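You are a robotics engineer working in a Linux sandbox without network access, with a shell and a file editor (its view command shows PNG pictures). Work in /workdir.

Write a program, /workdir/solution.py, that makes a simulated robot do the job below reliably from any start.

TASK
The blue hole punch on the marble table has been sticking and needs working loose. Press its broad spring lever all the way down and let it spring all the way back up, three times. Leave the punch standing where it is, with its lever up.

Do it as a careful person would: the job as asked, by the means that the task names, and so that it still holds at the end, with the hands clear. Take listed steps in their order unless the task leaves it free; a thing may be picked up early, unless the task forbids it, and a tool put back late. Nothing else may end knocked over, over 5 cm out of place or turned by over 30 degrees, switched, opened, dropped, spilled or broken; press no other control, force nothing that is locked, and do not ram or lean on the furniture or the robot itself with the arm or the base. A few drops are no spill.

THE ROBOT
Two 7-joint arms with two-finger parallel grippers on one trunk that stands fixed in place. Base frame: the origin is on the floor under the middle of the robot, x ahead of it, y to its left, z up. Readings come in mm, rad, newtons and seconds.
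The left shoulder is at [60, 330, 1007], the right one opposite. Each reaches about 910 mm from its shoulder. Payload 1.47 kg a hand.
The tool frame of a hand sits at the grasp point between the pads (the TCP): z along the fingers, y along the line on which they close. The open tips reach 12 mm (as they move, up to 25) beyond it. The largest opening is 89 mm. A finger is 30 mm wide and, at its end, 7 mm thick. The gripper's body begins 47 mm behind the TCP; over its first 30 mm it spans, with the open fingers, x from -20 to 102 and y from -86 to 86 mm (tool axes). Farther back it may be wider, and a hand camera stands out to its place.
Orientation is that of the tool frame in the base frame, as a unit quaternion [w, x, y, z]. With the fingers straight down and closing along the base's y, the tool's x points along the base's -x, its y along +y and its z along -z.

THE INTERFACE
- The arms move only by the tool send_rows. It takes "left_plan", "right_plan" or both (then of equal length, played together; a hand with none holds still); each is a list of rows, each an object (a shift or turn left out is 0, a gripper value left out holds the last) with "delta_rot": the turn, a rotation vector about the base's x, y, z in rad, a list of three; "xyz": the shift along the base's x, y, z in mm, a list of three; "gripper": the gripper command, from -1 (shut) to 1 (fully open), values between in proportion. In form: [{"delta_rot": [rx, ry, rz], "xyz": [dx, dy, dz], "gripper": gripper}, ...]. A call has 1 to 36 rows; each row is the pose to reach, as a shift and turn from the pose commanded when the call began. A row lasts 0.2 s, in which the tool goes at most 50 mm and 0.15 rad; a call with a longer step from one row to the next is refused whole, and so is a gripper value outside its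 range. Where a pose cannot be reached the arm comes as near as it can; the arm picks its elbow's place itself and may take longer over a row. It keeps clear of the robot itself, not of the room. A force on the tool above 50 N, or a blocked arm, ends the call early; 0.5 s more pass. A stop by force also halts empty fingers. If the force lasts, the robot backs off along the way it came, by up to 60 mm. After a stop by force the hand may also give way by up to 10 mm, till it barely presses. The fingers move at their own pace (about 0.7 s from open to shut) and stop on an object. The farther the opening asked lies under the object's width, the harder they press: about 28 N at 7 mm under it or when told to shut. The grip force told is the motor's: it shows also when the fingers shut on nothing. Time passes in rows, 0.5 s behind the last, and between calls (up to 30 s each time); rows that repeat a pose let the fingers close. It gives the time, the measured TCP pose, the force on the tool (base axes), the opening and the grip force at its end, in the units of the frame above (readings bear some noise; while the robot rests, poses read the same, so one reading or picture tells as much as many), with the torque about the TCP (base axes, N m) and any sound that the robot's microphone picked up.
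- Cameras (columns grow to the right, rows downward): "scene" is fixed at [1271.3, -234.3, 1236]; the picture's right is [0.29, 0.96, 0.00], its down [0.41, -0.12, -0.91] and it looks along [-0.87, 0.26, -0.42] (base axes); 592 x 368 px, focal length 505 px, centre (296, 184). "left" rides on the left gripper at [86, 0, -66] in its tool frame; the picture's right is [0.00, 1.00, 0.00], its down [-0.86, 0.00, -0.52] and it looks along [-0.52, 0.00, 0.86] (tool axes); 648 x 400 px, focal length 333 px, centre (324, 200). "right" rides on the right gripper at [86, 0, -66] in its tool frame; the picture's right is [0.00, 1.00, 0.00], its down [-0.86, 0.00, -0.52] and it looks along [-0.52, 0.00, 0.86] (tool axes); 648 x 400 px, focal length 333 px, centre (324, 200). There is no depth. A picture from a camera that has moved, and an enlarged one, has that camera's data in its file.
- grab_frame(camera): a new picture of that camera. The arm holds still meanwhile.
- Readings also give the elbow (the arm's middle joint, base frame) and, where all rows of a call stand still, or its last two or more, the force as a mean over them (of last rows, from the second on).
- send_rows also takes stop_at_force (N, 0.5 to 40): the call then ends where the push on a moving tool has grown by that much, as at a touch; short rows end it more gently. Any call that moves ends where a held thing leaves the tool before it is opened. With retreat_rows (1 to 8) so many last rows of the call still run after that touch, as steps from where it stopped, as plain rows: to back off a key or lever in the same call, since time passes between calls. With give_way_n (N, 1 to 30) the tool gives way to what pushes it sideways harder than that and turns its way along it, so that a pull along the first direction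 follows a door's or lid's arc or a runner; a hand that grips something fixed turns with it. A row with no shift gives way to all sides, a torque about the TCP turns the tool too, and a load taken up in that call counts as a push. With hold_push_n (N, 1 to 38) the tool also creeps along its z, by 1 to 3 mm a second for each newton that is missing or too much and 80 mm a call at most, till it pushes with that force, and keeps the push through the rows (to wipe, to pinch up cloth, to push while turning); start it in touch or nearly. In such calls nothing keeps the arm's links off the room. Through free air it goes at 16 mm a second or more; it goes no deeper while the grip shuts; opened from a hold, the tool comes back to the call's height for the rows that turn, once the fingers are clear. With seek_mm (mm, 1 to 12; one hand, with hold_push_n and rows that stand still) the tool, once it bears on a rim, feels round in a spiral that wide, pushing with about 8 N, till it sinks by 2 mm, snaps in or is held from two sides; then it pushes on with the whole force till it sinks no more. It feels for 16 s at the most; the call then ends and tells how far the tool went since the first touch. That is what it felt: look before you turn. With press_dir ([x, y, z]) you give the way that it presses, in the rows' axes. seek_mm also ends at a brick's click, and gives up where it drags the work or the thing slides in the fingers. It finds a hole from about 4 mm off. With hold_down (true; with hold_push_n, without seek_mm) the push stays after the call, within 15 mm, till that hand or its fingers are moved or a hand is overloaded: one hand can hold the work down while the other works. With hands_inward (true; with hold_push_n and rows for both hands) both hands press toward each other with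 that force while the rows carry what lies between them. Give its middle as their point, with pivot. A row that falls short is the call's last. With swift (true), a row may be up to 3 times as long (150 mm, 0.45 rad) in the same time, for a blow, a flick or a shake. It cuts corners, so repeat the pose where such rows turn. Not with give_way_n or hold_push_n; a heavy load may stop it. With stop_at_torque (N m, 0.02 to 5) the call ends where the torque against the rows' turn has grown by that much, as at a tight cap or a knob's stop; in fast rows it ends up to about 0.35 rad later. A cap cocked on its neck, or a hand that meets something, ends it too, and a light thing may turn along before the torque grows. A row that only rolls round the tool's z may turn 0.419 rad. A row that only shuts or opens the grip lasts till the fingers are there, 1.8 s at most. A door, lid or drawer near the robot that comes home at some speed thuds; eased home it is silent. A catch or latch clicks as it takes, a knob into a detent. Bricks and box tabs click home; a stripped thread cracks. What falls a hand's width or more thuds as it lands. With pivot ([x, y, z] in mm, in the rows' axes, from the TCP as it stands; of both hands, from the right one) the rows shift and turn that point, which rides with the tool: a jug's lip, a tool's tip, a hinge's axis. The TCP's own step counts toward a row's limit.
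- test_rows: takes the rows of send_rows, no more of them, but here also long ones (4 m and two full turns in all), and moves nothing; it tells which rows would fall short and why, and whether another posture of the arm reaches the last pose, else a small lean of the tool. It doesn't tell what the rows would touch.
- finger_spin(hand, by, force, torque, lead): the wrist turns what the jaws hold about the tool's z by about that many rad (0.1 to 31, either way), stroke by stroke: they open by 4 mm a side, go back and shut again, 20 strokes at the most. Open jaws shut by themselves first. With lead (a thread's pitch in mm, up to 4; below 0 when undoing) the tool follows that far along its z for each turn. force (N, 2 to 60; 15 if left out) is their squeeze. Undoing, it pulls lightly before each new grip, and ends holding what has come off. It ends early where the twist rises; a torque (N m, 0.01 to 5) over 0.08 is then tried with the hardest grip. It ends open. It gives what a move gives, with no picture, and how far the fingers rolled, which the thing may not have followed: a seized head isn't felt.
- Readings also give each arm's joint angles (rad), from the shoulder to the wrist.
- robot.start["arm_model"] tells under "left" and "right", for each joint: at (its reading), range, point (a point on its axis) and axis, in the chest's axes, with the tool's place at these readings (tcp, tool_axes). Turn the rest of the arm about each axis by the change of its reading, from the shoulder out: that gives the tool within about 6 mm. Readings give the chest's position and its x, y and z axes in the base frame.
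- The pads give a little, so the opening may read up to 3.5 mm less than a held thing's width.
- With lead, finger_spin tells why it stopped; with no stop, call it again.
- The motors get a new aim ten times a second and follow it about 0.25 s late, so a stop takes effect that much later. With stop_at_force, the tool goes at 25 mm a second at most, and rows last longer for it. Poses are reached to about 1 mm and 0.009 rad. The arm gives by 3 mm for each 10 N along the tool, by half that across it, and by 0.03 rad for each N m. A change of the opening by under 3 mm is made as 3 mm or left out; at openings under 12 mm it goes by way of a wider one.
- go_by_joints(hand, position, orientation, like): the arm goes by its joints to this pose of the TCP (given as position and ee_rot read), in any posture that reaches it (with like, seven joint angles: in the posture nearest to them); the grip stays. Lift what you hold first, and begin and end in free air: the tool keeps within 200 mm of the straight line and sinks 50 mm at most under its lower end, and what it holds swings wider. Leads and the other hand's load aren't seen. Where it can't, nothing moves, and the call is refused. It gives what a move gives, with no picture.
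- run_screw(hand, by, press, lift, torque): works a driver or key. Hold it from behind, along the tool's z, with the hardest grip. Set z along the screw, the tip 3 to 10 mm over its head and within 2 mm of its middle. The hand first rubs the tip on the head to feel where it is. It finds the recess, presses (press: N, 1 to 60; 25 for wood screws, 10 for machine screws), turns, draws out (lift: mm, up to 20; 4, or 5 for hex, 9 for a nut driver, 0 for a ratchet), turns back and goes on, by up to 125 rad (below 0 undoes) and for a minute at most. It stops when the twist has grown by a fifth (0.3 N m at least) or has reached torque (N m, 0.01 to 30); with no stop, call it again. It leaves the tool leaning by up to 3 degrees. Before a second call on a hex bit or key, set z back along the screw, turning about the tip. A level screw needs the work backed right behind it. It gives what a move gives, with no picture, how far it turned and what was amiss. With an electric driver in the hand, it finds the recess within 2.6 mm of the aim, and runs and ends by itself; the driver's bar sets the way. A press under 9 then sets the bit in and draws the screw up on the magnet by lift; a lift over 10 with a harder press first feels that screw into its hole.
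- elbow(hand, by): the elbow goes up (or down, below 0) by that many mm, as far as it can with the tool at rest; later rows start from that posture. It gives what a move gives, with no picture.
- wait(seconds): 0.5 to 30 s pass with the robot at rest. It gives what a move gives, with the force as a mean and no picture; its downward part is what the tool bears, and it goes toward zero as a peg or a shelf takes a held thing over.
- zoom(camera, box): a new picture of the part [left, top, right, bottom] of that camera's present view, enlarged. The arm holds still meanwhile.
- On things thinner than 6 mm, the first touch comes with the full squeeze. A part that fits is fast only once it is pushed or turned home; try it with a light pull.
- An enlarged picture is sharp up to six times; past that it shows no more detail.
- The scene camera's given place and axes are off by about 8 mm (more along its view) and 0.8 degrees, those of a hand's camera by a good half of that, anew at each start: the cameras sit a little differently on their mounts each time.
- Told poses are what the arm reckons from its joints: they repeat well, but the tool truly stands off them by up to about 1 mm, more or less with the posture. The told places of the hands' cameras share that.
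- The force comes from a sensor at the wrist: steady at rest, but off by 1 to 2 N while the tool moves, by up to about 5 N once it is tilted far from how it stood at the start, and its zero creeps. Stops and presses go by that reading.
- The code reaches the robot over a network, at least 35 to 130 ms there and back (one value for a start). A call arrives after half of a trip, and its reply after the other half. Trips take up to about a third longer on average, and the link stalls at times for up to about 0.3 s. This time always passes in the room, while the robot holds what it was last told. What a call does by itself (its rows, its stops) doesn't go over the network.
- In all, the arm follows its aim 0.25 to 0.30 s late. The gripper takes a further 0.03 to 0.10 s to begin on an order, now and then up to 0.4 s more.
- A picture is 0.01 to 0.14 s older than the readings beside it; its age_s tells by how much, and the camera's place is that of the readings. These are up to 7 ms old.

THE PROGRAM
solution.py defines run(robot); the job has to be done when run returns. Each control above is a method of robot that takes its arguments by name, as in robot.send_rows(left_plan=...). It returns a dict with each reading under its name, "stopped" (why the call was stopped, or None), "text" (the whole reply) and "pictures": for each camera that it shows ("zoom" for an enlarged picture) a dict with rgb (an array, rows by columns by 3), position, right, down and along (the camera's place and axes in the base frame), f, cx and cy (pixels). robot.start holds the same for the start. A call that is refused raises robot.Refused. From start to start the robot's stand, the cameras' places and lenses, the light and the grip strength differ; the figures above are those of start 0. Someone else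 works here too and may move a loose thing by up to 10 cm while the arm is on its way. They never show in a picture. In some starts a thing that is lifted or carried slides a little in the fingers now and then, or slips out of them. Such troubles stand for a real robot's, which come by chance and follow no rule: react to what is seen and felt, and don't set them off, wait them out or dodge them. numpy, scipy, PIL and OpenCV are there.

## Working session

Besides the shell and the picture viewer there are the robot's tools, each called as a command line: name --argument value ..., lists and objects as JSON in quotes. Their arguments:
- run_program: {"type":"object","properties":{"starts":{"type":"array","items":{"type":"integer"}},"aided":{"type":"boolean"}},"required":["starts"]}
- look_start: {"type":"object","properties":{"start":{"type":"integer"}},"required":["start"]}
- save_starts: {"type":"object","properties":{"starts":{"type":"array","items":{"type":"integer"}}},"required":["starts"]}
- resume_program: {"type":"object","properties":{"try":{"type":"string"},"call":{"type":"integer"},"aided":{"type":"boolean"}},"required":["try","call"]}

Start 0 reads:
time_s: 0.0
left_position: [411.4, 212.5, 1045.8]
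left_ee_rot: [0.0, -0.001, 1.0, 0.0]
left_force: [0.0, 0.0, 0.0]
left_ft_torque: [0.0, 0.0, 0.0]
left_finger_gap: 88.8
left_finger_force: 0.0
left_joint angles: [0.658, -0.386, -0.279, 2.178, -0.106, 1.337, -2.717]
left_elbow: [19.0, 379.9, 1297.0]
right_position: [366.9, -136.8, 1100.3]
right_ee_rot: [0.0, 0.0, 1.0, 0.0]
right_force: [0.0, 0.0, 0.0]
right_ft_torque: [0.0, 0.0, 0.0]
right_finger_gap: 88.8
right_finger_force: 0.0
right_joint angles: [1.019, -0.415, -0.354, 2.035, -0.141, 1.499, -2.438]
right_elbow: [37.0, -402.0, 1295.1]
chest position: [-0.2, 0.0, 1007.0]
chest axes: [[1.0, -0.0002, 0.0], [0.0002, 1.0, 0.0], [0.0, 0.0, 1.0]]
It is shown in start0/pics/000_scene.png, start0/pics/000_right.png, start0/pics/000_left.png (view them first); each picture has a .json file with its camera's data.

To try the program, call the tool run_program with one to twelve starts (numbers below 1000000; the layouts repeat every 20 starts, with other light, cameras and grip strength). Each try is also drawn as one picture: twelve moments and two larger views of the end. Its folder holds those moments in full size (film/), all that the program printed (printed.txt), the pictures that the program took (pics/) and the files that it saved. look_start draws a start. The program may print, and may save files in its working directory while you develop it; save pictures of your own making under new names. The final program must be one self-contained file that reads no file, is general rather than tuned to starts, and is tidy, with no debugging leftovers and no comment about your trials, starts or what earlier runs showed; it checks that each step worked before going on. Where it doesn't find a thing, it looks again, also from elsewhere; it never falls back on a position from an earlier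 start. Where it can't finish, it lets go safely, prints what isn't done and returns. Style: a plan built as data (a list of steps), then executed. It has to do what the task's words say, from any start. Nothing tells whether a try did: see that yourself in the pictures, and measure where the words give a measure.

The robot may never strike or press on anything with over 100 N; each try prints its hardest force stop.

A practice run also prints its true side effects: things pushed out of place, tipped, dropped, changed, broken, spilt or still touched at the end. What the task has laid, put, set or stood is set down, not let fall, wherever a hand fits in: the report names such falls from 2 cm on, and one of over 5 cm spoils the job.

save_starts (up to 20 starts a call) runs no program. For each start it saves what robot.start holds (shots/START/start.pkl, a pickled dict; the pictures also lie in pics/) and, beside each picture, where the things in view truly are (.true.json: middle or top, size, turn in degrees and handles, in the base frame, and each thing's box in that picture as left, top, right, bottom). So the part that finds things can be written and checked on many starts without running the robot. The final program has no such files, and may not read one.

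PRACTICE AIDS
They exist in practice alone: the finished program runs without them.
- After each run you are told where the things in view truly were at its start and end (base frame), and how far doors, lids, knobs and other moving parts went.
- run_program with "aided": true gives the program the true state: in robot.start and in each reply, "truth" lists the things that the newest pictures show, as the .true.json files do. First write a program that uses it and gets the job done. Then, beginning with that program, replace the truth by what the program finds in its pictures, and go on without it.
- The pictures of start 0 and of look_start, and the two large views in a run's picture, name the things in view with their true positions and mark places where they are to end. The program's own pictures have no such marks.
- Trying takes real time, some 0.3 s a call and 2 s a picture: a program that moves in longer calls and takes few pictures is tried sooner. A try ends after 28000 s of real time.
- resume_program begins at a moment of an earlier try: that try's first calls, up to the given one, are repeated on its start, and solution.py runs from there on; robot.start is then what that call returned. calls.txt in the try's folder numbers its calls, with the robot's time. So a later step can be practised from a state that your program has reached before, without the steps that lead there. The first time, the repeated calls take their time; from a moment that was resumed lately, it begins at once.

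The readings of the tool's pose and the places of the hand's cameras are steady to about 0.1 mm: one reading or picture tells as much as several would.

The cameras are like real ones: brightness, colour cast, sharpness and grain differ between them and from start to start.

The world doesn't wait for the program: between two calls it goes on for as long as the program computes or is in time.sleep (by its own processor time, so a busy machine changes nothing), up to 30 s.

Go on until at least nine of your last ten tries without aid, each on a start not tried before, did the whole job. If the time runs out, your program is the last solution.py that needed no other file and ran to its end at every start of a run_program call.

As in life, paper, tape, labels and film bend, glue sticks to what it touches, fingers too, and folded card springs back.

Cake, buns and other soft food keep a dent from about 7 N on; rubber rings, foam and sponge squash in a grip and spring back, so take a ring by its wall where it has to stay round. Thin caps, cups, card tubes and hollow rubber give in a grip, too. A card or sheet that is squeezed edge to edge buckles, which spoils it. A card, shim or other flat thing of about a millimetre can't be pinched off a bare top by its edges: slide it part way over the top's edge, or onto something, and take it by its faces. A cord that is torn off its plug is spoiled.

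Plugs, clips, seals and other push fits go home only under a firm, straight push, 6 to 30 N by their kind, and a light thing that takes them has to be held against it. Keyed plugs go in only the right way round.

```bash
cd /workdir; ls -laR . | head -50; cat start0/pics/*.json
```

```text
.:
total 16
drwxr-xr-x  4 agent agent 4096 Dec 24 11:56 .
drwxr-xr-x 22 root  root  4096 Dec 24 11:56 ..
drwxr-xr-x  2 agent agent 4096 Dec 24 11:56 pics
drwxr-xr-x  3 agent agent 4096 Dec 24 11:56 start0

./pics:
total 8
drwxr-xr-x 2 agent agent 4096 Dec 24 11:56 .
drwxr-xr-x 4 agent agent 4096 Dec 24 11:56 ..

./start0:
total 12
drwxr-xr-x 3 agent agent 4096 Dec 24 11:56 .
drwxr-xr-x 4 agent agent 4096 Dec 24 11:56 ..
drwxr-xr-x 2 agent agent 4096 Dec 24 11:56 pics

./start0/pics:
total 916
drwxr-xr-x 2 agent agent   4096 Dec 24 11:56 .
drwxr-xr-x 3 agent agent   4096 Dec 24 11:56 ..
-rw-r--r-- 1 agent agent    195 Jan  1  1970 000_left.json
-rw-r--r-- 1 agent agent 345008 Jan  1  1970 000_left.png
-rw-r--r-- 1 agent agent    195 Jan  1  1970 000_right.json
-rw-r--r-- 1 agent agent 311081 Jan  1  1970 000_right.png
-rw-r--r-- 1 agent agent    197 Jan  1  1970 000_scene.json
-rw-r--r-- 1 agent agent 257132 Jan  1  1970 000_scene.png
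{"position": [324.9, 212.9, 1112.0], "right": [-0.0006, 1.0, -0.0011], "down": [0.8555, 0.0011, 0.5178], "along": [0.5178, -0.0007, -0.8555], "f": 332.7, "cx": 324.0, "cy": 200.0, "age_s": 0.111}{"position": [280.8, -137.2, 1165.7], "right": [0.0006, 1.0, -0.0013], "down": [0.8553, 0.0001, 0.5181], "along": [0.5181, -0.0015, -0.8553], "f": 332.7, "cx": 324.0, "cy": 200.0, "age_s": 0.102}{"position": [1271.3, -234.3, 1236.0], "right": [0.2871, 0.9579, 0.0], "down": [0.4057, -0.1216, -0.9059], "along": [-0.8678, 0.2601, -0.4235], "f": 504.8, "cx": 296.0, "cy": 184.0, "age_s": 0.105}
```

View /workdir/start0/pics/000_scene.png

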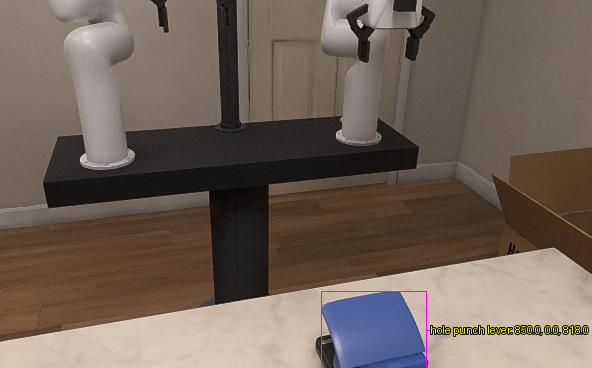

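View /workdir/start0/pics/000_right.png

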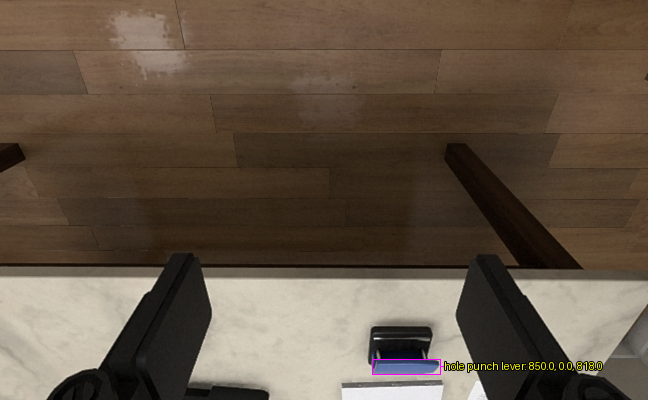

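View /workdir/start0/pics/000_left.png

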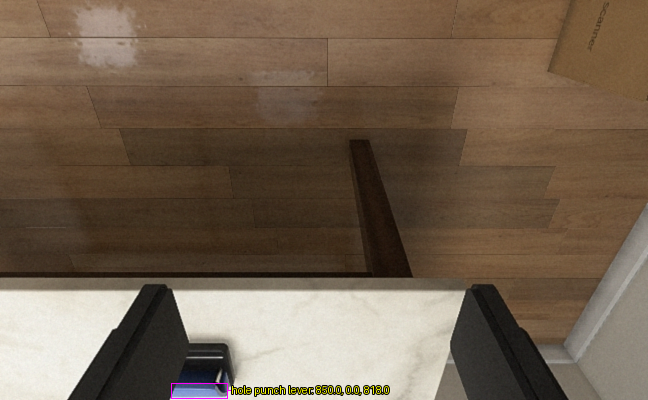

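save_starts --starts '[0,1,2,3,4,5,6,7,8,9,10,11,12,13,14,15,16,17,18,19]'

```text
shots/0: start.pkl, pics/000_scene.true.json, pics/000_right.true.json, pics/000_left.true.json
shots/1: start.pkl, pics/000_scene.true.json, pics/000_right.true.json, pics/000_left.true.json
shots/2: start.pkl, pics/000_scene.true.json, pics/000_right.true.json, pics/000_left.true.json
shots/3: start.pkl, pics/000_scene.true.json, pics/000_right.true.json, pics/000_left.true.json
shots/4: start.pkl, pics/000_scene.true.json, pics/000_right.true.json, pics/000_left.true.json
shots/5: start.pkl, pics/000_scene.true.json, pics/000_right.true.json, pics/000_left.true.json
shots/6: start.pkl, pics/000_scene.true.json, pics/000_right.true.json, pics/000_left.true.json
shots/7: start.pkl, pics/000_scene.true.json, pics/000_right.true.json, pics/000_left.true.json
shots/8: start.pkl, pics/000_scene.true.json, pics/000_right.true.json, pics/000_left.true.json
shots/9: start.pkl, pics/000_scene.true.json, pics/000_right.true.json, pics/000_left.true.json
shots/10: start.pkl, pics/000_scene.true.json, pics/000_right.true.json, pics/000_left.true.json
shots/11: start.pkl, pics/000_scene.true.json, pics/000_right.true.json, pics/000_left.true.json
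shots/12: start.pkl, pics/000_scene.true.json, pics/000_right.true.json, pics/000_left.true.json
shots/13: start.pkl, pics/000_scene.true.json, pics/000_right.true.json, pics/000_left.true.json
shots/14: start.pkl, pics/000_scene.true.json, pics/000_right.true.json, pics/000_left.true.json
shots/15: start.pkl, pics/000_scene.true.json, pics/000_right.true.json, pics/000_left.true.json
shots/16: start.pkl, pics/000_scene.true.json, pics/000_right.true.json, pics/000_left.true.json
shots/17: start.pkl, pics/000_scene.true.json, pics/000_right.true.json, pics/000_left.true.json
shots/18: start.pkl, pics/000_scene.true.json, pics/000_right.true.json, pics/000_left.true.json
shots/19: start.pkl, pics/000_scene.true.json, pics/000_right.true.json, pics/000_left.true.json
```

look_start --start 1

```text
time_s: 0.0
left_position: [373.0, 119.7, 1121.9]
left_ee_rot: [0.0, 0.0, 1.0, 0.0]
left_force: [0.0, 0.0, 0.0]
left_ft_torque: [0.0, 0.0, 0.0]
left_finger_gap: 88.8
left_finger_force: 0.2
left_joint angles: [0.913, -0.337, -0.255, 1.923, -0.084, 1.546, -2.468]
left_elbow: [41.0, 377.0, 1299.9]
right_position: [433.5, -164.0, 1040.6]
right_ee_rot: [0.0, 0.001, 1.0, 0.002]
right_force: [0.0, 0.0, 0.0]
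right_ft_torque: [0.0, 0.0, 0.0]
right_finger_gap: 88.8
right_finger_force: 0.0
right_joint angles: [1.443, -0.401, -0.866, 2.07, -0.307, 1.349, -2.452]
right_elbow: [89.0, -417.0, 1290.0]
chest position: [-0.1, -0.1, 1007.2]
chest axes: [[1.0, -0.0002, 0.0], [0.0002, 1.0, 0.0], [0.0, 0.0, 1.0]]
pictures: runs/002_start1/pics/000_scene.png, runs/002_start1/pics/000_right.png, runs/002_start1/pics/000_left.png
```

```bash
cd /workdir; for i in $(seq 0 19); do echo == $i; for c in scene right left; do cat shots/$i/pics/000_$c.true.json | tr -d ' \n'; echo; done; done; python3 -c "
import pickle
d=pickle.load(open('shots/0/start.pkl','rb'))
for k,v in d.items():
    if k!='pictures': print(k, repr(v)[:2500])
"
```

```text
== 0
{"time_s":0.0,"things":[{"name":"holepunchlever","centre":[850.0,0.0,818.0],"handles":[[823.0,0.0,832.0]],"moves":"turns","axis":[0.0,-1.0,0.0],"pivot":[889.0,0.0,794.0],"now":-0.0,"shut_open":[0.0,16.0],"box":[321,291,426,368]}]}
{"time_s":0.0,"things":[{"name":"holepunchlever","centre":[850.0,0.0,818.0],"handles":[[823.0,0.0,832.0]],"moves":"turns","axis":[0.0,-1.0,0.0],"pivot":[889.0,0.0,794.0],"now":-0.0,"shut_open":[0.0,16.0],"box":[372,359,440,374]}]}
{"time_s":0.0,"things":[{"name":"holepunchlever","centre":[850.0,0.0,818.0],"handles":[[823.0,0.0,832.0]],"moves":"turns","axis":[0.0,-1.0,0.0],"pivot":[889.0,0.0,794.0],"now":-0.0,"shut_open":[0.0,16.0],"box":[171,383,227,398]}]}
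== 1
{"time_s":0.0,"things":[{"name":"holepunchlever","centre":[750.0,0.0,818.0],"handles":[[723.0,0.0,832.0]],"moves":"turns","axis":[0.0,-1.0,0.0],"pivot":[789.0,0.0,794.0],"now":-0.0,"shut_open":[0.0,16.0],"box":[256,297,349,364]}]}
{"time_s":0.0,"things":[{"name":"holepunchlever","centre":[750.0,0.0,818.0],"handles":[[723.0,0.0,832.0]],"moves":"turns","axis":[0.0,-1.0,0.0],"pivot":[789.0,0.0,794.0],"now":-0.0,"shut_open":[0.0,16.0],"box":[401,325,465,346]}]}
{"time_s":0.0,"things":[{"name":"holepunchlever","centre":[750.0,0.0,818.0],"handles":[[723.0,0.0,832.0]],"moves":"turns","axis":[0.0,-1.0,0.0],"pivot":[789.0,0.0,794.0],"now":-0.0,"shut_open":[0.0,16.0],"box":[215,307,286,326]}]}
== 2
{"time_s":0.0,"things":[{"name":"holepunchlever","centre":[800.0,0.0,818.0],"handles":[[773.0,0.0,832.0]],"moves":"turns","axis":[0.0,-1.0,0.0],"pivot":[839.0,0.0,794.0],"now":-0.0,"shut_open":[0.0,16.0],"box":[317,292,417,366]}]}
{"time_s":0.0,"things":[{"name":"holepunchlever","centre":[800.0,0.0,818.0],"handles":[[773.0,0.0,832.0]],"moves":"turns","axis":[0.0,-1.0,0.0],"pivot":[839.0,0.0,794.0],"now":-0.0,"shut_open":[0.0,16.0],"box":[408,343,445,360]}]}
{"time_s":0.0,"things":[{"name":"holepunchlever","centre":[800.0,0.0,818.0],"handles":[[773.0,0.0,832.0]],"moves":"turns","axis":[0.0,-1.0,0.0],"pivot":[839.0,0.0,794.0],"now":-0.0,"shut_open":[0.0,16.0],"box":[192,335,235,353]}]}
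== 3
{"time_s":0.0,"things":[{"name":"holepunchlever","centre":[850.0,0.0,818.0],"handles":[[823.0,0.0,832.0]],"moves":"turns","axis":[0.0,-1.0,0.0],"pivot":[889.0,0.0,794.0],"now":-0.0,"shut_open":[0.0,16.0],"box":[325,291,434,368]}]}
{"time_s":0.0,"things":[{"name":"holepunchlever","centre":[850.0,0.0,818.0],"handles":[[823.0,0.0,832.0]],"moves":"turns","axis":[0.0,-1.0,0.0],"pivot":[889.0,0.0,794.0],"now":-0.0,"shut_open":[0.0,16.0],"box":[378,364,455,380]}]}
{"time_s":0.0,"things":[{"name":"holepunchlever","centre":[850.0,0.0,818.0],"handles":[[823.0,0.0,832.0]],"moves":"turns","axis":[0.0,-1.0,0.0],"pivot":[889.0,0.0,794.0],"now":-0.0,"shut_open":[0.0,16.0],"box":[210,370,279,383]}]}
== 4
{"time_s":0.0,"things":[{"name":"holepunchlever","centre":[750.0,0.0,818.0],"handles":[[723.0,0.0,832.0]],"moves":"turns","axis":[0.0,-1.0,0.0],"pivot":[789.0,0.0,794.0],"now":-0.0,"shut_open":[0.0,16.0],"box":[284,292,383,366]}]}
{"time_s":0.0,"things":[{"name":"holepunchlever","centre":[750.0,0.0,818.0],"handles":[[723.0,0.0,832.0]],"moves":"turns","axis":[0.0,-1.0,0.0],"pivot":[789.0,0.0,794.0],"now":-0.0,"shut_open":[0.0,16.0],"box":[385,315,461,337]}]}
{"time_s":0.0,"things":[{"name":"holepunchlever","centre":[750.0,0.0,818.0],"handles":[[723.0,0.0,832.0]],"moves":"turns","axis":[0.0,-1.0,0.0],"pivot":[789.0,0.0,794.0],"now":-0.0,"shut_open":[0.0,16.0],"box":[195,309,259,331]}]}
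== 5
{"time_s":0.0,"things":[{"name":"holepunchlever","centre":[800.0,0.0,818.0],"handles":[[773.0,0.0,832.0]],"moves":"turns","axis":[0.0,-1.0,0.0],"pivot":[839.0,0.0,794.0],"now":-0.0,"shut_open":[0.0,16.0],"box":[426,262,483,325]}]}
{"time_s":0.0,"things":[{"name":"holepunchlever","centre":[800.0,0.0,818.0],"handles":[[773.0,0.0,832.0]],"moves":"turns","axis":[0.0,-1.0,0.0],"pivot":[839.0,0.0,794.0],"now":-0.0,"shut_open":[0.0,16.0],"box":[403,351,440,368]}]}
{"time_s":0.0,"things":[{"name":"holepunchlever","centre":[800.0,0.0,818.0],"handles":[[773.0,0.0,832.0]],"moves":"turns","axis":[0.0,-1.0,0.0],"pivot":[839.0,0.0,794.0],"now":-0.0,"shut_open":[0.0,16.0],"box":[199,351,272,367]}]}
== 6
{"time_s":0.0,"things":[{"name":"holepunchlever","centre":[850.0,0.0,818.0],"handles":[[823.0,0.0,832.0]],"moves":"turns","axis":[0.0,-1.0,0.0],"pivot":[889.0,0.0,794.0],"now":-0.0,"shut_open":[0.0,16.0],"box":[235,299,322,365]}]}
{"time_s":0.0,"things":[{"name":"holepunchlever","centre":[850.0,0.0,818.0],"handles":[[823.0,0.0,832.0]],"moves":"turns","axis":[0.0,-1.0,0.0],"pivot":[889.0,0.0,794.0],"now":-0.0,"shut_open":[0.0,16.0],"box":[362,359,429,373]}]}
{"time_s":0.0,"things":[{"name":"holepunchlever","centre":[850.0,0.0,818.0],"handles":[[823.0,0.0,832.0]],"moves":"turns","axis":[0.0,-1.0,0.0],"pivot":[889.0,0.0,794.0],"now":-0.0,"shut_open":[0.0,16.0],"box":[207,344,228,360]}]}
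== 7
{"time_s":0.0,"things":[{"name":"holepunchlever","centre":[750.0,0.0,818.0],"handles":[[723.0,0.0,832.0]],"moves":"turns","axis":[0.0,-1.0,0.0],"pivot":[789.0,0.0,794.0],"now":-0.0,"shut_open":[0.0,16.0],"box":[145,276,255,353]}]}
{"time_s":0.0,"things":[{"name":"holepunchlever","centre":[750.0,0.0,818.0],"handles":[[723.0,0.0,832.0]],"moves":"turns","axis":[0.0,-1.0,0.0],"pivot":[789.0,0.0,794.0],"now":-0.0,"shut_open":[0.0,16.0],"box":[411,317,465,338]}]}
{"time_s":0.0,"things":[{"name":"holepunchlever","centre":[750.0,0.0,818.0],"handles":[[723.0,0.0,832.0]],"moves":"turns","axis":[0.0,-1.0,0.0],"pivot":[789.0,0.0,794.0],"now":-0.0,"shut_open":[0.0,16.0],"box":[209,316,282,334]}]}
== 8
{"time_s":0.0,"things":[{"name":"holepunchlever","centre":[800.0,0.0,818.0],"handles":[[773.0,0.0,832.0]],"moves":"turns","axis":[0.0,-1.0,0.0],"pivot":[839.0,0.0,794.0],"now":-0.0,"shut_open":[0.0,16.0],"box":[130,302,237,368]}]}
{"time_s":0.0,"things":[{"name":"holepunchlever","centre":[800.0,0.0,818.0],"handles":[[773.0,0.0,832.0]],"moves":"turns","axis":[0.0,-1.0,0.0],"pivot":[839.0,0.0,794.0],"now":-0.0,"shut_open":[0.0,16.0],"box":[360,336,429,352]}]}
{"time_s":0.0,"things":[{"name":"holepunchlever","centre":[800.0,0.0,818.0],"handles":[[773.0,0.0,832.0]],"moves":"turns","axis":[0.0,-1.0,0.0],"pivot":[839.0,0.0,794.0],"now":-0.0,"shut_open":[0.0,16.0],"box":[188,371,237,388]}]}
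== 9
{"time_s":0.0,"things":[{"name":"holepunchlever","centre":[850.0,0.0,818.0],"handles":[[823.0,0.0,832.0]],"moves":"turns","axis":[0.0,-1.0,0.0],"pivot":[889.0,0.0,794.0],"now":-0.0,"shut_open":[0.0,16.0],"box":[444,269,510,345]}]}
{"time_s":0.0,"things":[{"name":"holepunchlever","centre":[850.0,0.0,818.0],"handles":[[823.0,0.0,832.0]],"moves":"turns","axis":[0.0,-1.0,0.0],"pivot":[889.0,0.0,794.0],"now":-0.0,"shut_open":[0.0,16.0],"box":[368,364,436,378]}]}
{"time_s":0.0,"things":[{"name":"holepunchlever","centre":[850.0,0.0,818.0],"handles":[[823.0,0.0,832.0]],"moves":"turns","axis":[0.0,-1.0,0.0],"pivot":[889.0,0.0,794.0],"now":-0.0,"shut_open":[0.0,16.0],"box":[170,367,239,383]}]}
== 10
{"time_s":0.0,"things":[{"name":"holepunchlever","centre":[750.0,0.0,818.0],"handles":[[723.0,0.0,832.0]],"moves":"turns","axis":[0.0,-1.0,0.0],"pivot":[789.0,0.0,794.0],"now":-0.0,"shut_open":[0.0,16.0],"box":[120,285,220,365]}]}
{"time_s":0.0,"things":[{"name":"holepunchlever","centre":[750.0,0.0,818.0],"handles":[[723.0,0.0,832.0]],"moves":"turns","axis":[0.0,-1.0,0.0],"pivot":[789.0,0.0,794.0],"now":-0.0,"shut_open":[0.0,16.0],"box":[381,331,459,349]}]}
{"time_s":0.0,"things":[{"name":"holepunchlever","centre":[750.0,0.0,818.0],"handles":[[723.0,0.0,832.0]],"moves":"turns","axis":[0.0,-1.0,0.0],"pivot":[789.0,0.0,794.0],"now":-0.0,"shut_open":[0.0,16.0],"box":[174,322,243,343]}]}
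== 11
{"time_s":0.0,"things":[{"name":"holepunchlever","centre":[800.0,0.0,818.0],"handles":[[773.0,0.0,832.0]],"moves":"turns","axis":[0.0,-1.0,0.0],"pivot":[839.0,0.0,794.0],"now":-0.0,"shut_open":[0.0,16.0],"box":[256,307,348,368]}]}
{"time_s":0.0,"things":[{"name":"holepunchlever","centre":[800.0,0.0,818.0],"handles":[[773.0,0.0,832.0]],"moves":"turns","axis":[0.0,-1.0,0.0],"pivot":[839.0,0.0,794.0],"now":-0.0,"shut_open":[0.0,16.0],"box":[378,344,450,360]}]}
{"time_s":0.0,"things":[{"name":"holepunchlever","centre":[800.0,0.0,818.0],"handles":[[773.0,0.0,832.0]],"moves":"turns","axis":[0.0,-1.0,0.0],"pivot":[839.0,0.0,794.0],"now":-0.0,"shut_open":[0.0,16.0],"box":[192,339,253,357]}]}
== 12
{"time_s":0.0,"things":[{"name":"holepunchlever","centre":[850.0,0.0,818.0],"handles":[[823.0,0.0,832.0]],"moves":"turns","axis":[0.0,-1.0,0.0],"pivot":[889.0,0.0,794.0],"now":-0.0,"shut_open":[0.0,16.0],"box":[348,292,454,368]}]}
{"time_s":0.0,"things":[{"name":"holepunchlever","centre":[850.0,0.0,818.0],"handles":[[823.0,0.0,832.0]],"moves":"turns","axis":[0.0,-1.0,0.0],"pivot":[889.0,0.0,794.0],"now":-0.0,"shut_open":[0.0,16.0],"box":[383,354,450,368]}]}
{"time_s":0.0,"things":[{"name":"holepunchlever","centre":[850.0,0.0,818.0],"handles":[[823.0,0.0,832.0]],"moves":"turns","axis":[0.0,-1.0,0.0],"pivot":[889.0,0.0,794.0],"now":-0.0,"shut_open":[0.0,16.0],"box":[160,371,222,386]}]}
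== 13
{"time_s":0.0,"things":[{"name":"holepunchlever","centre":[750.0,0.0,818.0],"handles":[[723.0,0.0,832.0]],"moves":"turns","axis":[0.0,-1.0,0.0],"pivot":[789.0,0.0,794.0],"now":-0.0,"shut_open":[0.0,16.0],"box":[386,282,486,358]},{"name":"holepunch","centre":[760.0,0.0,779.0],"size":[115.0,105.0,38.0],"yaw":-90.0,"tilt":0,"foot_top_z":[760.0,798.0],"box":[379,326,502,368]}]}
{"time_s":0.0,"things":[{"name":"holepunchlever","centre":[750.0,0.0,818.0],"handles":[[723.0,0.0,832.0]],"moves":"turns","axis":[0.0,-1.0,0.0],"pivot":[789.0,0.0,794.0],"now":-0.0,"shut_open":[0.0,16.0],"box":[403,349,460,369]},{"name":"holepunch","centre":[760.0,0.0,779.0],"size":[115.0,105.0,38.0],"yaw":-90.0,"tilt":0,"foot_top_z":[760.0,798.0],"box":[394,304,460,371]}]}
{"time_s":0.0,"things":[{"name":"holepunchlever","centre":[750.0,0.0,818.0],"handles":[[723.0,0.0,832.0]],"moves":"turns","axis":[0.0,-1.0,0.0],"pivot":[789.0,0.0,794.0],"now":-0.0,"shut_open":[0.0,16.0],"box":[196,314,251,335]},{"name":"holepunch","centre":[760.0,0.0,779.0],"size":[115.0,105.0,38.0],"yaw":-90.0,"tilt":0,"foot_top_z":[760.0,798.0],"box":[191,278,258,338]}]}
== 14
{"time_s":0.0,"things":[{"name":"holepunchlever","centre":[800.0,0.0,818.0],"handles":[[773.0,0.0,832.0]],"moves":"turns","axis":[0.0,-1.0,0.0],"pivot":[839.0,0.0,794.0],"now":-0.0,"shut_open":[0.0,16.0],"box":[281,294,382,364]}]}
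{"time_s":0.0,"things":[{"name":"holepunchlever","centre":[800.0,0.0,818.0],"handles":[[773.0,0.0,832.0]],"moves":"turns","axis":[0.0,-1.0,0.0],"pivot":[839.0,0.0,794.0],"now":-0.0,"shut_open":[0.0,16.0],"box":[376,352,448,368]}]}
{"time_s":0.0,"things":[{"name":"holepunchlever","centre":[800.0,0.0,818.0],"handles":[[773.0,0.0,832.0]],"moves":"turns","axis":[0.0,-1.0,0.0],"pivot":[839.0,0.0,794.0],"now":-0.0,"shut_open":[0.0,16.0],"box":[188,354,238,371]}]}
== 15
{"time_s":0.0,"things":[{"name":"holepunchlever","centre":[850.0,0.0,818.0],"handles":[[823.0,0.0,832.0]],"moves":"turns","axis":[0.0,-1.0,0.0],"pivot":[889.0,0.0,794.0],"now":-0.0,"shut_open":[0.0,16.0],"box":[85,288,170,368]}]}
{"time_s":0.0,"things":[{"name":"holepunchlever","centre":[850.0,0.0,818.0],"handles":[[823.0,0.0,832.0]],"moves":"turns","axis":[0.0,-1.0,0.0],"pivot":[889.0,0.0,794.0],"now":-0.0,"shut_open":[0.0,16.0],"box":[379,380,463,395]}]}
{"time_s":0.0,"things":[{"name":"holepunchlever","centre":[850.0,0.0,818.0],"handles":[[823.0,0.0,832.0]],"moves":"turns","axis":[0.0,-1.0,0.0],"pivot":[889.0,0.0,794.0],"now":-0.0,"shut_open":[0.0,16.0],"box":[217,376,288,390]}]}
== 16
{"time_s":0.0,"things":[{"name":"holepunchlever","centre":[750.0,0.0,818.0],"handles":[[723.0,0.0,832.0]],"moves":"turns","axis":[0.0,-1.0,0.0],"pivot":[789.0,0.0,794.0],"now":-0.0,"shut_open":[0.0,16.0],"box":[403,280,492,353]}]}
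{"time_s":0.0,"things":[{"name":"holepunchlever","centre":[750.0,0.0,818.0],"handles":[[723.0,0.0,832.0]],"moves":"turns","axis":[0.0,-1.0,0.0],"pivot":[789.0,0.0,794.0],"now":-0.0,"shut_open":[0.0,16.0],"box":[398,315,443,336]}]}
{"time_s":0.0,"things":[{"name":"holepunchlever","centre":[750.0,0.0,818.0],"handles":[[723.0,0.0,832.0]],"moves":"turns","axis":[0.0,-1.0,0.0],"pivot":[789.0,0.0,794.0],"now":-0.0,"shut_open":[0.0,16.0],"box":[161,355,219,376]}]}
== 17
{"time_s":0.0,"things":[{"name":"holepunchlever","centre":[800.0,0.0,818.0],"handles":[[773.0,0.0,832.0]],"moves":"turns","axis":[0.0,-1.0,0.0],"pivot":[839.0,0.0,794.0],"now":-0.0,"shut_open":[0.0,16.0],"box":[91,262,160,339]}]}
{"time_s":0.0,"things":[{"name":"holepunchlever","centre":[800.0,0.0,818.0],"handles":[[773.0,0.0,832.0]],"moves":"turns","axis":[0.0,-1.0,0.0],"pivot":[839.0,0.0,794.0],"now":-0.0,"shut_open":[0.0,16.0],"box":[402,337,462,355]}]}
{"time_s":0.0,"things":[{"name":"holepunchlever","centre":[800.0,0.0,818.0],"handles":[[773.0,0.0,832.0]],"moves":"turns","axis":[0.0,-1.0,0.0],"pivot":[839.0,0.0,794.0],"now":-0.0,"shut_open":[0.0,16.0],"box":[195,354,269,369]}]}
== 18
{"time_s":0.0,"things":[{"name":"holepunchlever","centre":[800.0,0.0,818.0],"handles":[[773.0,0.0,832.0]],"moves":"turns","axis":[0.0,-1.0,0.0],"pivot":[839.0,0.0,794.0],"now":-0.0,"shut_open":[0.0,16.0],"box":[374,295,486,368]}]}
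{"time_s":0.0,"things":[{"name":"holepunchlever","centre":[800.0,0.0,818.0],"handles":[[773.0,0.0,832.0]],"moves":"turns","axis":[0.0,-1.0,0.0],"pivot":[839.0,0.0,794.0],"now":-0.0,"shut_open":[0.0,16.0],"box":[413,371,463,387]}]}
{"time_s":0.0,"things":[{"name":"holepunchlever","centre":[800.0,0.0,818.0],"handles":[[773.0,0.0,832.0]],"moves":"turns","axis":[0.0,-1.0,0.0],"pivot":[839.0,0.0,794.0],"now":-0.0,"shut_open":[0.0,16.0],"box":[191,373,239,391]}]}
== 19
{"time_s":0.0,"things":[{"name":"holepunchlever","centre":[800.0,0.0,818.0],"handles":[[773.0,0.0,832.0]],"moves":"turns","axis":[0.0,-1.0,0.0],"pivot":[839.0,0.0,794.0],"now":-0.0,"shut_open":[0.0,16.0],"box":[292,289,394,363]}]}
{"time_s":0.0,"things":[{"name":"holepunchlever","centre":[800.0,0.0,818.0],"handles":[[773.0,0.0,832.0]],"moves":"turns","axis":[0.0,-1.0,0.0],"pivot":[839.0,0.0,794.0],"now":-0.0,"shut_open":[0.0,16.0],"box":[382,353,466,371]}]}
{"time_s":0.0,"things":[{"name":"holepunchlever","centre":[800.0,0.0,818.0],"handles":[[773.0,0.0,832.0]],"moves":"turns","axis":[0.0,-1.0,0.0],"pivot":[839.0,0.0,794.0],"now":-0.0,"shut_open":[0.0,16.0],"box":[192,353,267,369]}]}
stopped None
text 'time_s: 0.0\nleft_position: [411.4, 212.5, 1045.8]\nleft_ee_rot: [0.0, -0.001, 1.0, 0.0]\nleft_force: [0.0, 0.0, 0.0]\nleft_ft_torque: [0.0, 0.0, 0.0]\nleft_finger_gap: 88.8\nleft_finger_force: 0.0\nleft_joint angles: [0.658, -0.386, -0.279, 2.178, -0.106, 1.337, -2.717]\nleft_elbow: [19.0, 379.9, 1297.0]\nright_position: [366.9, -136.8, 1100.3]\nright_ee_rot: [0.0, 0.0, 1.0, 0.0]\nright_force: [0.0, 0.0, 0.0]\nright_ft_torque: [0.0, 0.0, 0.0]\nright_finger_gap: 88.8\nright_finger_force: 0.0\nright_joint angles: [1.019, -0.415, -0.354, 2.035, -0.141, 1.499, -2.438]\nright_elbow: [37.0, -402.0, 1295.1]\nchest position: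 [-0.2, 0.0, 1007.0]\nchest axes: [[1.0, -0.0002, 0.0], [0.0002, 1.0, 0.0], [0.0, 0.0, 1.0]]'
time_s 0.0
left_position [411.4, 212.5, 1045.8]
left_ee_rot [0.0, -0.001, 1.0, 0.0]
left_force [0.0, 0.0, 0.0]
left_ft_torque [0.0, 0.0, 0.0]
left_finger_gap 88.8
left_finger_force 0.0
left_joint angles [0.658, -0.386, -0.279, 2.178, -0.106, 1.337, -2.717]
left_elbow [19.0, 379.9, 1297.0]
right_position [366.9, -136.8, 1100.3]
right_ee_rot [0.0, 0.0, 1.0, 0.0]
right_force [0.0, 0.0, 0.0]
right_ft_torque [0.0, 0.0, 0.0]
right_finger_gap 88.8
right_finger_force 0.0
right_joint angles [1.019, -0.415, -0.354, 2.035, -0.141, 1.499, -2.438]
right_elbow [37.0, -402.0, 1295.1]
chest position [-0.2, 0.0, 1007.0]
chest axes [[1.0, -0.0002, 0.0], [0.0002, 1.0, 0.0], [0.0, 0.0, 1.0]]
arm_model {'left': {'at': [0.65781, -0.38554, -0.2796, 2.17887, -0.10664, 1.33675, -2.71783], 'range': [[-3.05433, 3.05433], [-2.02458, 2.05949], [-3.05433, 3.05433], [-0.05236, 3.15905], [-3.05433, 3.05433], [-1.65806, 3.10669], [-3.05433, 3.05433]], 'point': [[60.0, 330.0, 0.0], [60.0, 330.0, 0.0], [-27.2, 397.4, 271.5], [18.7, 380.2, 290.5], [342.2, 243.8, 285.7], [342.2, 243.8, 285.7], [411.4, 212.6, 188.7]], 'axis': [[0.0, 0.0, -1.0], [0.6113, 0.7914, 0.0], [0.2976, -0.2299, -0.9266], [0.3852, 0.917, -0.1038], [-0.887, 0.399, 0.2326], [0.4102, 0.912, -0.0002], [0.0008, -0.0001, 1.0]], 'slides': [False, False, False, False, False, False, False], 'tcp': [411.3, 212.6, 38.9], 'tool_axes': [[-1.0, -0.0011, 0.0008], [-0.0011, 1.0, 0.0001], [-0.0008, 0.0001, -1.0]]}, 'right': {'at': [1.01927, -0.41539, -0.35413, 2.0347, -0.14067, 1.49976, -2.43857], 'range': [[-3.05433, 3.05433], [-2.02458, 2.05949], [-3.05433, 3.05433], [-0.05236, 3.15905], [-3.05433, 3.05433], [-1.65806, 3.10669], [-3.05433, 3.05433]], 'point':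 [[60.0, -330.0, 0.0], [60.0, -330.0, 0.0], [-2.0, -430.7, 268.1], [37.2, -401.9, 288.0], [308.9, -185.7, 340.2], [308.9, -185.7, 340.2], [366.9, -136.6, 243.2]], 'axis': [[0.0, 0.0, 1.0], [-0.8517, 0.524, 0.0], [-0.2115, -0.3437, 0.915], [-0.6327, 0.7617, 0.1399], [0.7609, 0.645, -0.0709], [-0.6466, 0.7628, 0.0], [0.0, 0.0, -1.0]], 'slides': [False, False, False, False, False, False, False], 'tcp': [366.9, -136.6, 93.4], 'tool_axes': [[-1.0, -0.0001, 0.0], [-0.0001, 1.0, 0.0], [0.0, 0.0, -1.0]]}}
```

```bash
cd /workdir; cat > mont.py <<'E'
from PIL import Image
import sys
for c in ['scene','right','left']:
    ims=[Image.open(f'shots/{i}/pics/000_{c}.png').convert('RGB').resize((444,276)) for i in range(20)]
    M=Image.new('RGB',(444*4,276*5))
    for i,im in enumerate(ims): M.paste(im,((i%4)*444,(i//4)*276))
    M.save(f'm_{c}.png')
E
python3 mont.py; nproc
```

```text
2
```

View /workdir/m_scene.png

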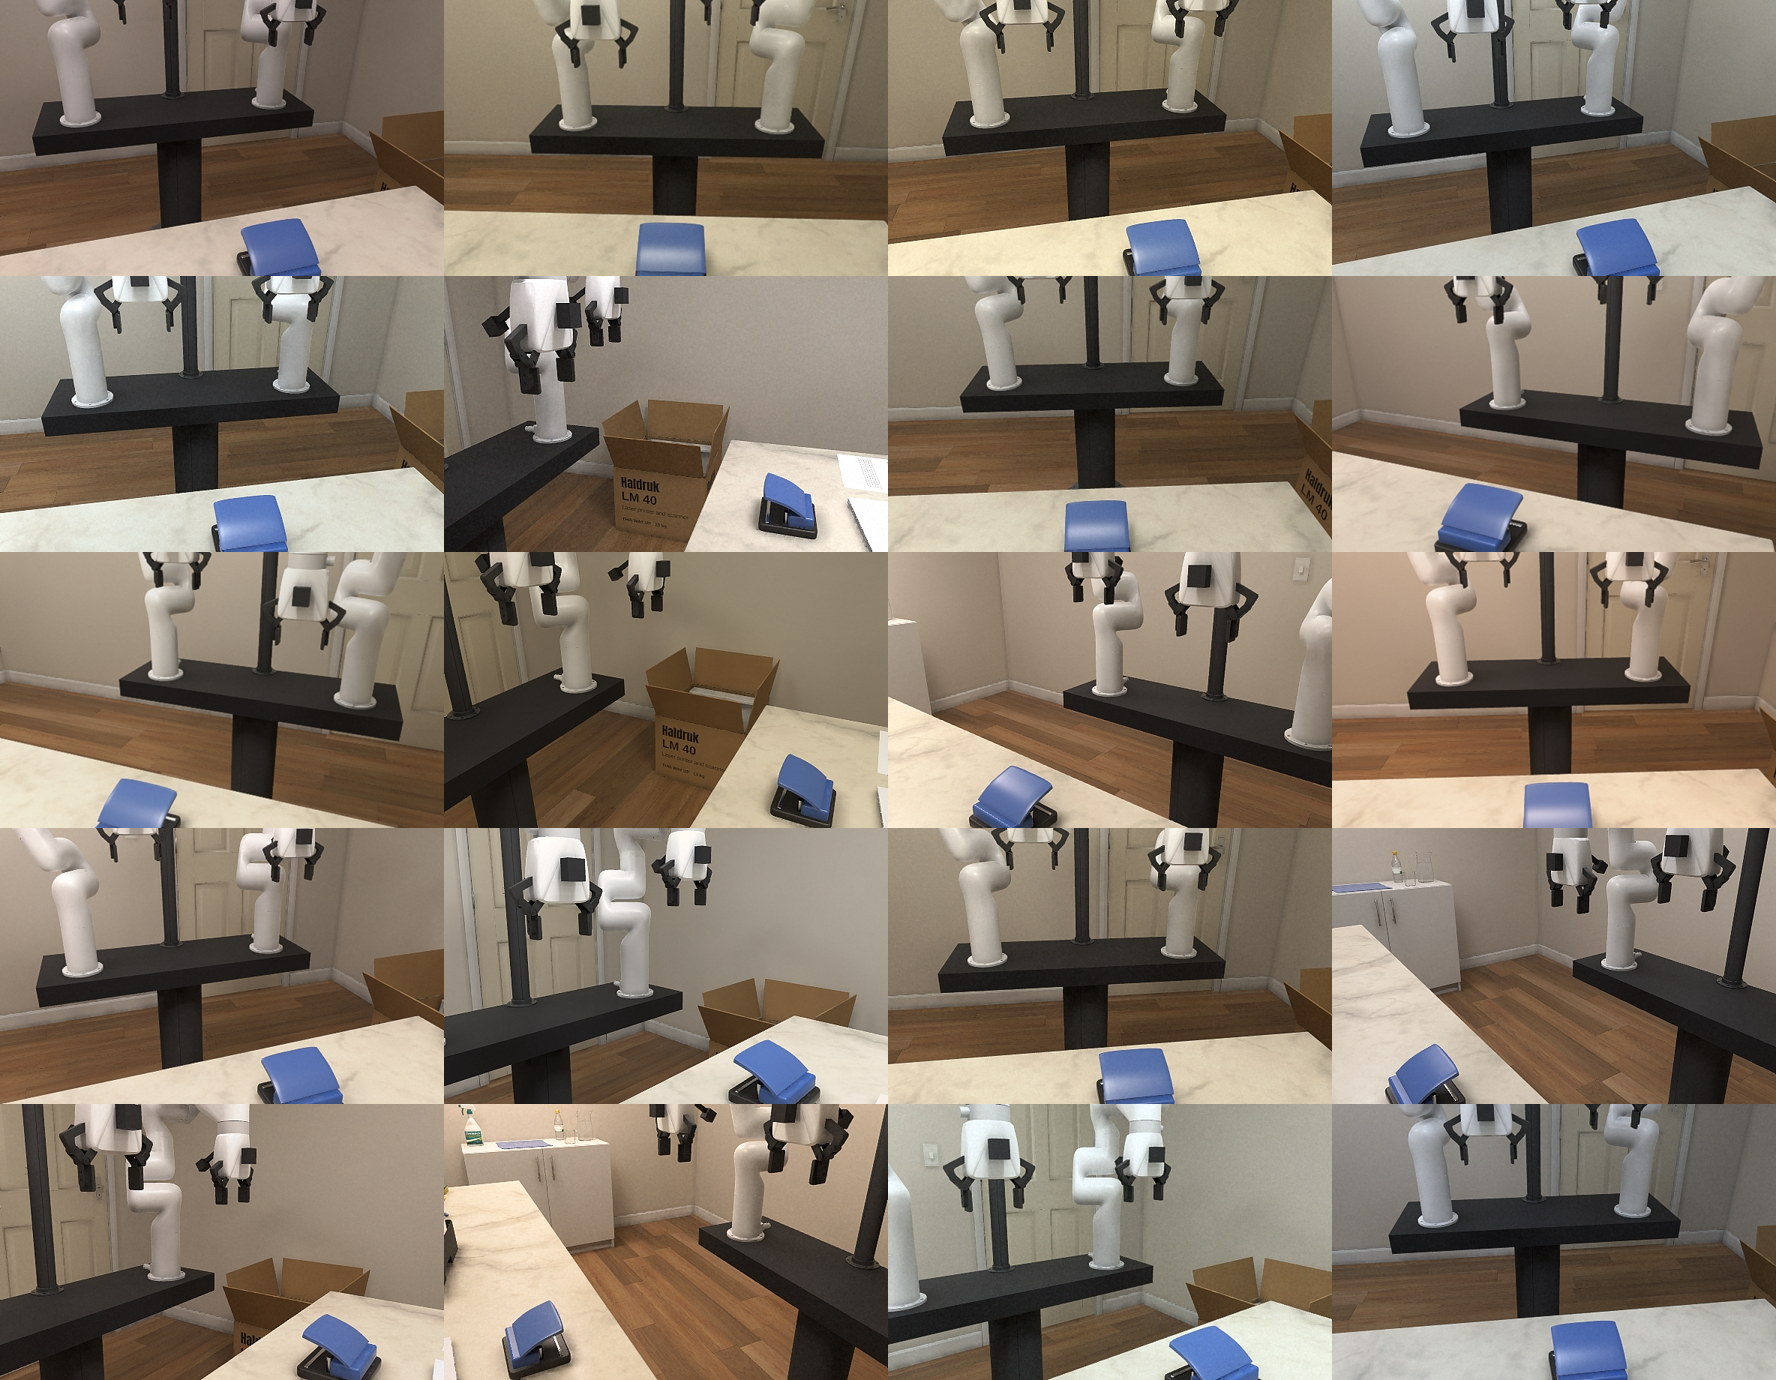

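View /workdir/m_right.png

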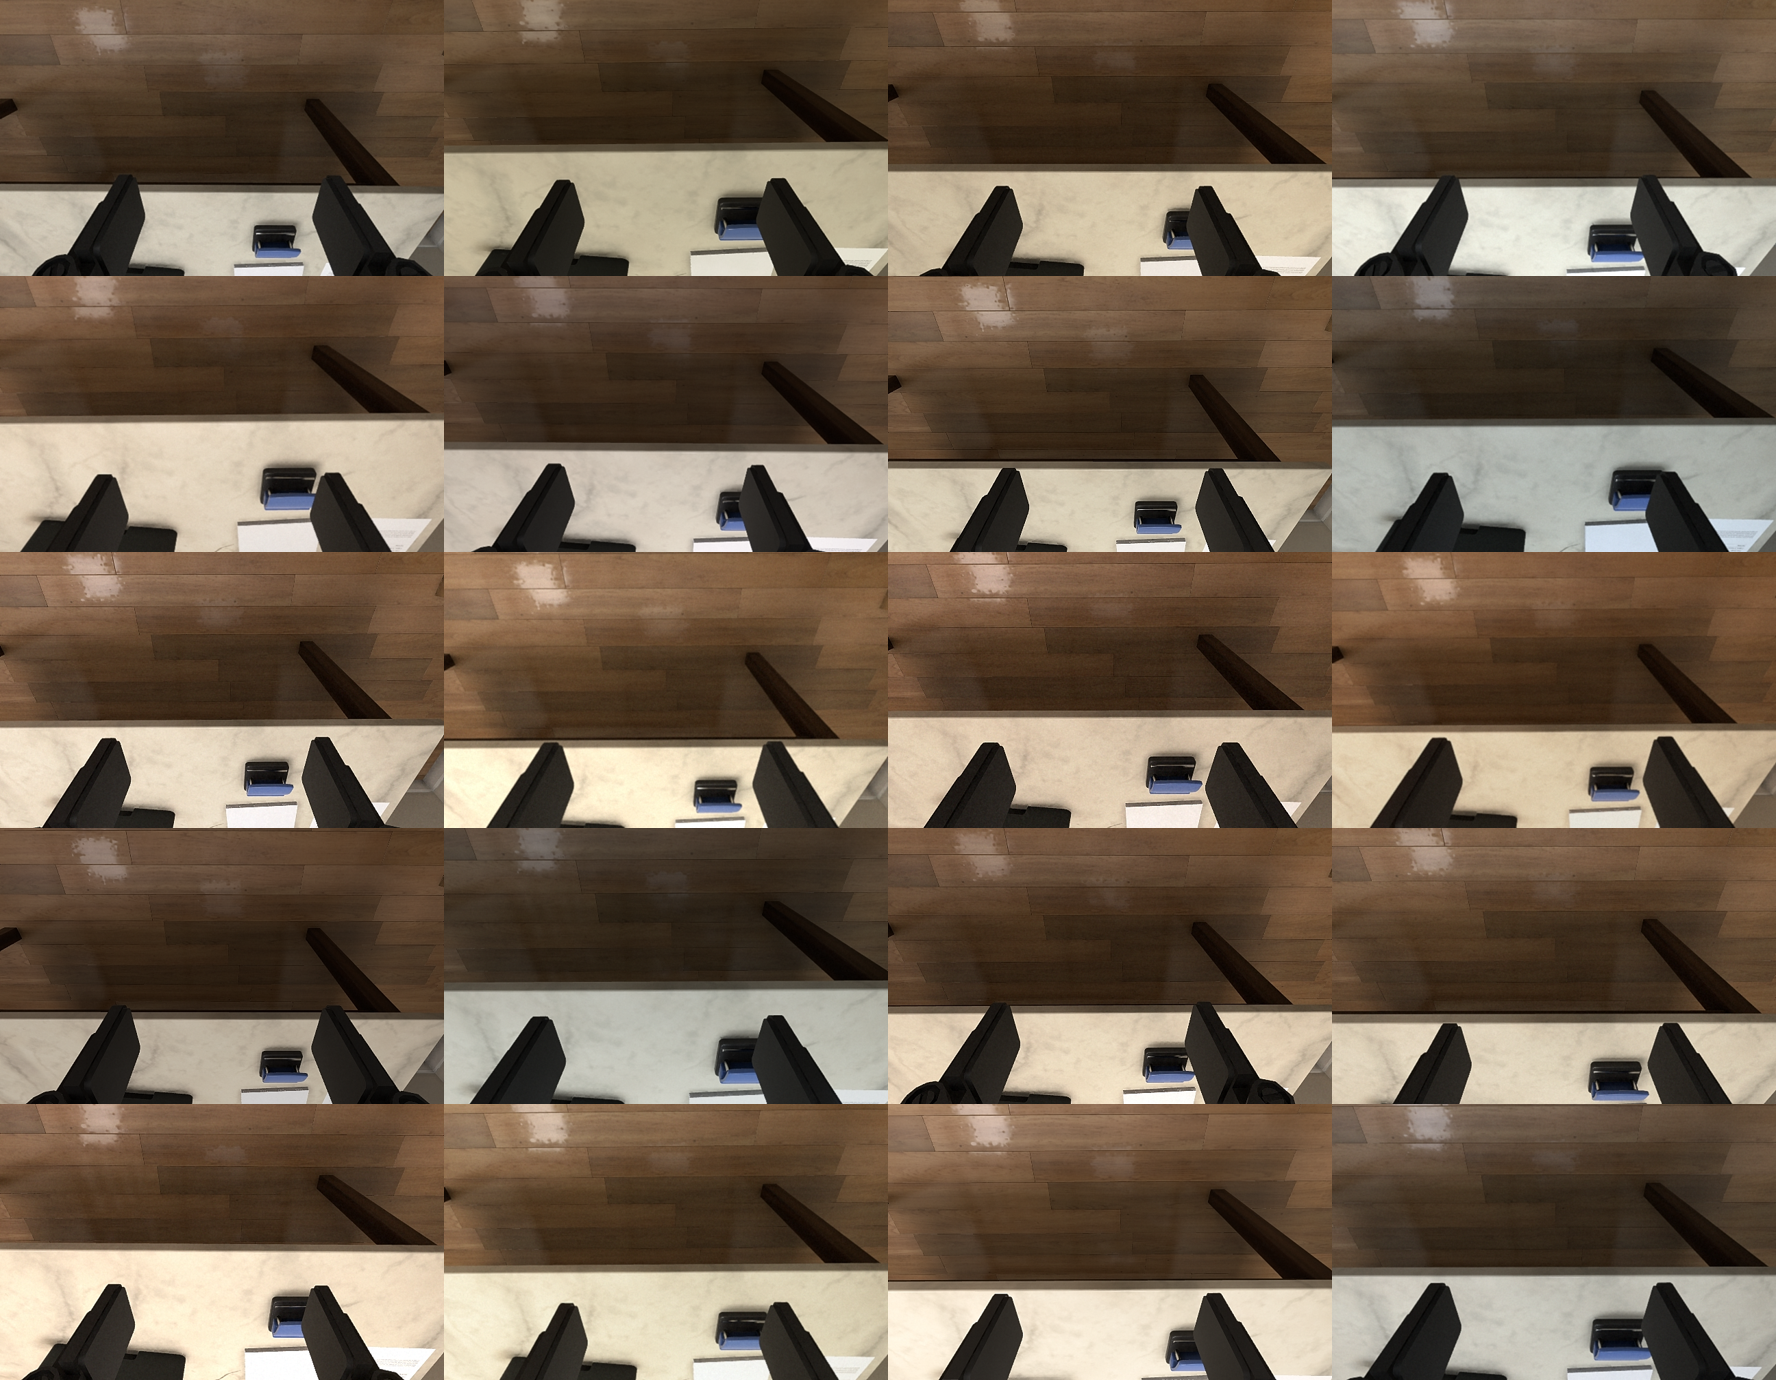

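```bash
cd /workdir; python3 -c "
from PIL import Image
M=Image.new('RGB',(1600,1000))
for k,(i,b) in enumerate([(5,(400,250,520,360)),(9,(420,255,540,365)),(13,(370,268,510,368)),(17,(60,250,180,360)),(16,(380,268,510,368)),(7,(120,268,270,368))]):
    im=Image.open(f'shots/{i}/pics/000_scene.png').convert('RGB').crop(b)
    s=min(530/im.width,500/im.height)
    M.paste(im.resize((int(im.width*s),int(im.height*s)),Image.LANCZOS),((k%3)*533,(k//3)*500))
M.save('crop.png')
"; python3 -c "
import pickle
for i in range(20):
    d=pickle.load(open(f'/workdir/shots/{i}/start.pkl','rb'))
    print(i,d['left_position'],d['right_position'],d['pictures']['scene']['position'],d['pictures']['scene']['f'],d['pictures']['right']['f'],d['pictures']['right']['rgb'].shape)
"
```

```text
0 [411.4, 212.5, 1045.8] [366.9, -136.8, 1100.3] [1271.3 -234.3 1236. ] 504.8 332.7 (400, 648, 3)
1 [373.0, 119.7, 1121.9] [433.5, -164.0, 1040.6] [1230.    10.1 1232.3] 497.8 332.7 (400, 648, 3)
2 [414.5, 206.1, 1082.4] [420.5, -193.3, 1064.7] [1256.  -191.1 1263.1] 505.5 332.7 (400, 648, 3)
3 [365.9, 139.3, 1093.1] [438.7, -146.0, 1044.8] [1274.7 -241.8 1204.2] 505.5 332.7 (400, 648, 3)
4 [434.3, 159.8, 1073.3] [439.0, -147.0, 1064.6] [1201.4 -135.1 1241.9] 505.5 332.7 (400, 648, 3)
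5 [363.5, 144.5, 1088.1] [423.0, -187.6, 1054.0] [ 780.9 -701.7 1171.7] 505.5 332.7 (400, 648, 3)
6 [457.8, 220.2, 1068.5] [372.4, -121.5, 1103.3] [1307.1    4.3 1276.5] 479.8 332.7 (400, 648, 3)
7 [368.6, 132.2, 1115.3] [422.7, -189.5, 1073.6] [1180.9  293.2 1165.4] 505.5 332.7 (400, 648, 3)
8 [423.2, 187.5, 1013.4] [371.8, -123.1, 1112.0] [1231.6  279.6 1230.5] 505.5 332.7 (400, 648, 3)
9 [416.4, 201.0, 1059.4] [367.0, -136.8, 1105.0] [ 894.1 -627.2 1227.1] 505.5 332.7 (400, 648, 3)
10 [428.6, 174.6, 1058.6] [362.2, -148.9, 1098.8] [1088.   454.8 1176.4] 505.5 332.7 (400, 648, 3)
11 [428.6, 174.1, 1070.8] [361.7, -150.9, 1109.4] [1278.1  -11.4 1232. ] 500.5 332.7 (400, 648, 3)
12 [407.1, 221.0, 1063.8] [353.4, -169.6, 1120.8] [1283.3 -293.6 1204.9] 505.5 332.7 (400, 648, 3)
13 [431.5, 167.8, 1064.4] [431.2, -167.6, 1016.4] [1014.3 -529.3 1084.8] 505.5 332.7 (400, 648, 3)
14 [422.5, 190.0, 1045.5] [358.5, -156.0, 1087.6] [1271.5 -134.5 1193.1] 505.5 332.7 (400, 648, 3)
15 [371.4, 124.2, 1070.9] [442.0, -138.4, 1030.1] [1001.   566.3 1197.8] 505.5 332.7 (400, 648, 3)
16 [418.1, 199.5, 1020.2] [430.4, -170.4, 1061.2] [ 936.9 -575.4 1073. ] 505.5 332.7 (400, 648, 3)
17 [364.6, 142.7, 1082.7] [429.0, -175.1, 1070.3] [ 862.2  609.9 1224.3] 505.5 332.7 (400, 648, 3)
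18 [422.6, 188.7, 1019.3] [422.3, -189.4, 1022.1] [1153.7 -444.6 1091.1] 505.5 332.7 (400, 648, 3)
19 [361.3, 150.8, 1085.8] [440.4, -142.2, 1031.1] [1249.6 -122.9 1224.6] 505.5 332.7 (400, 648, 3)
```

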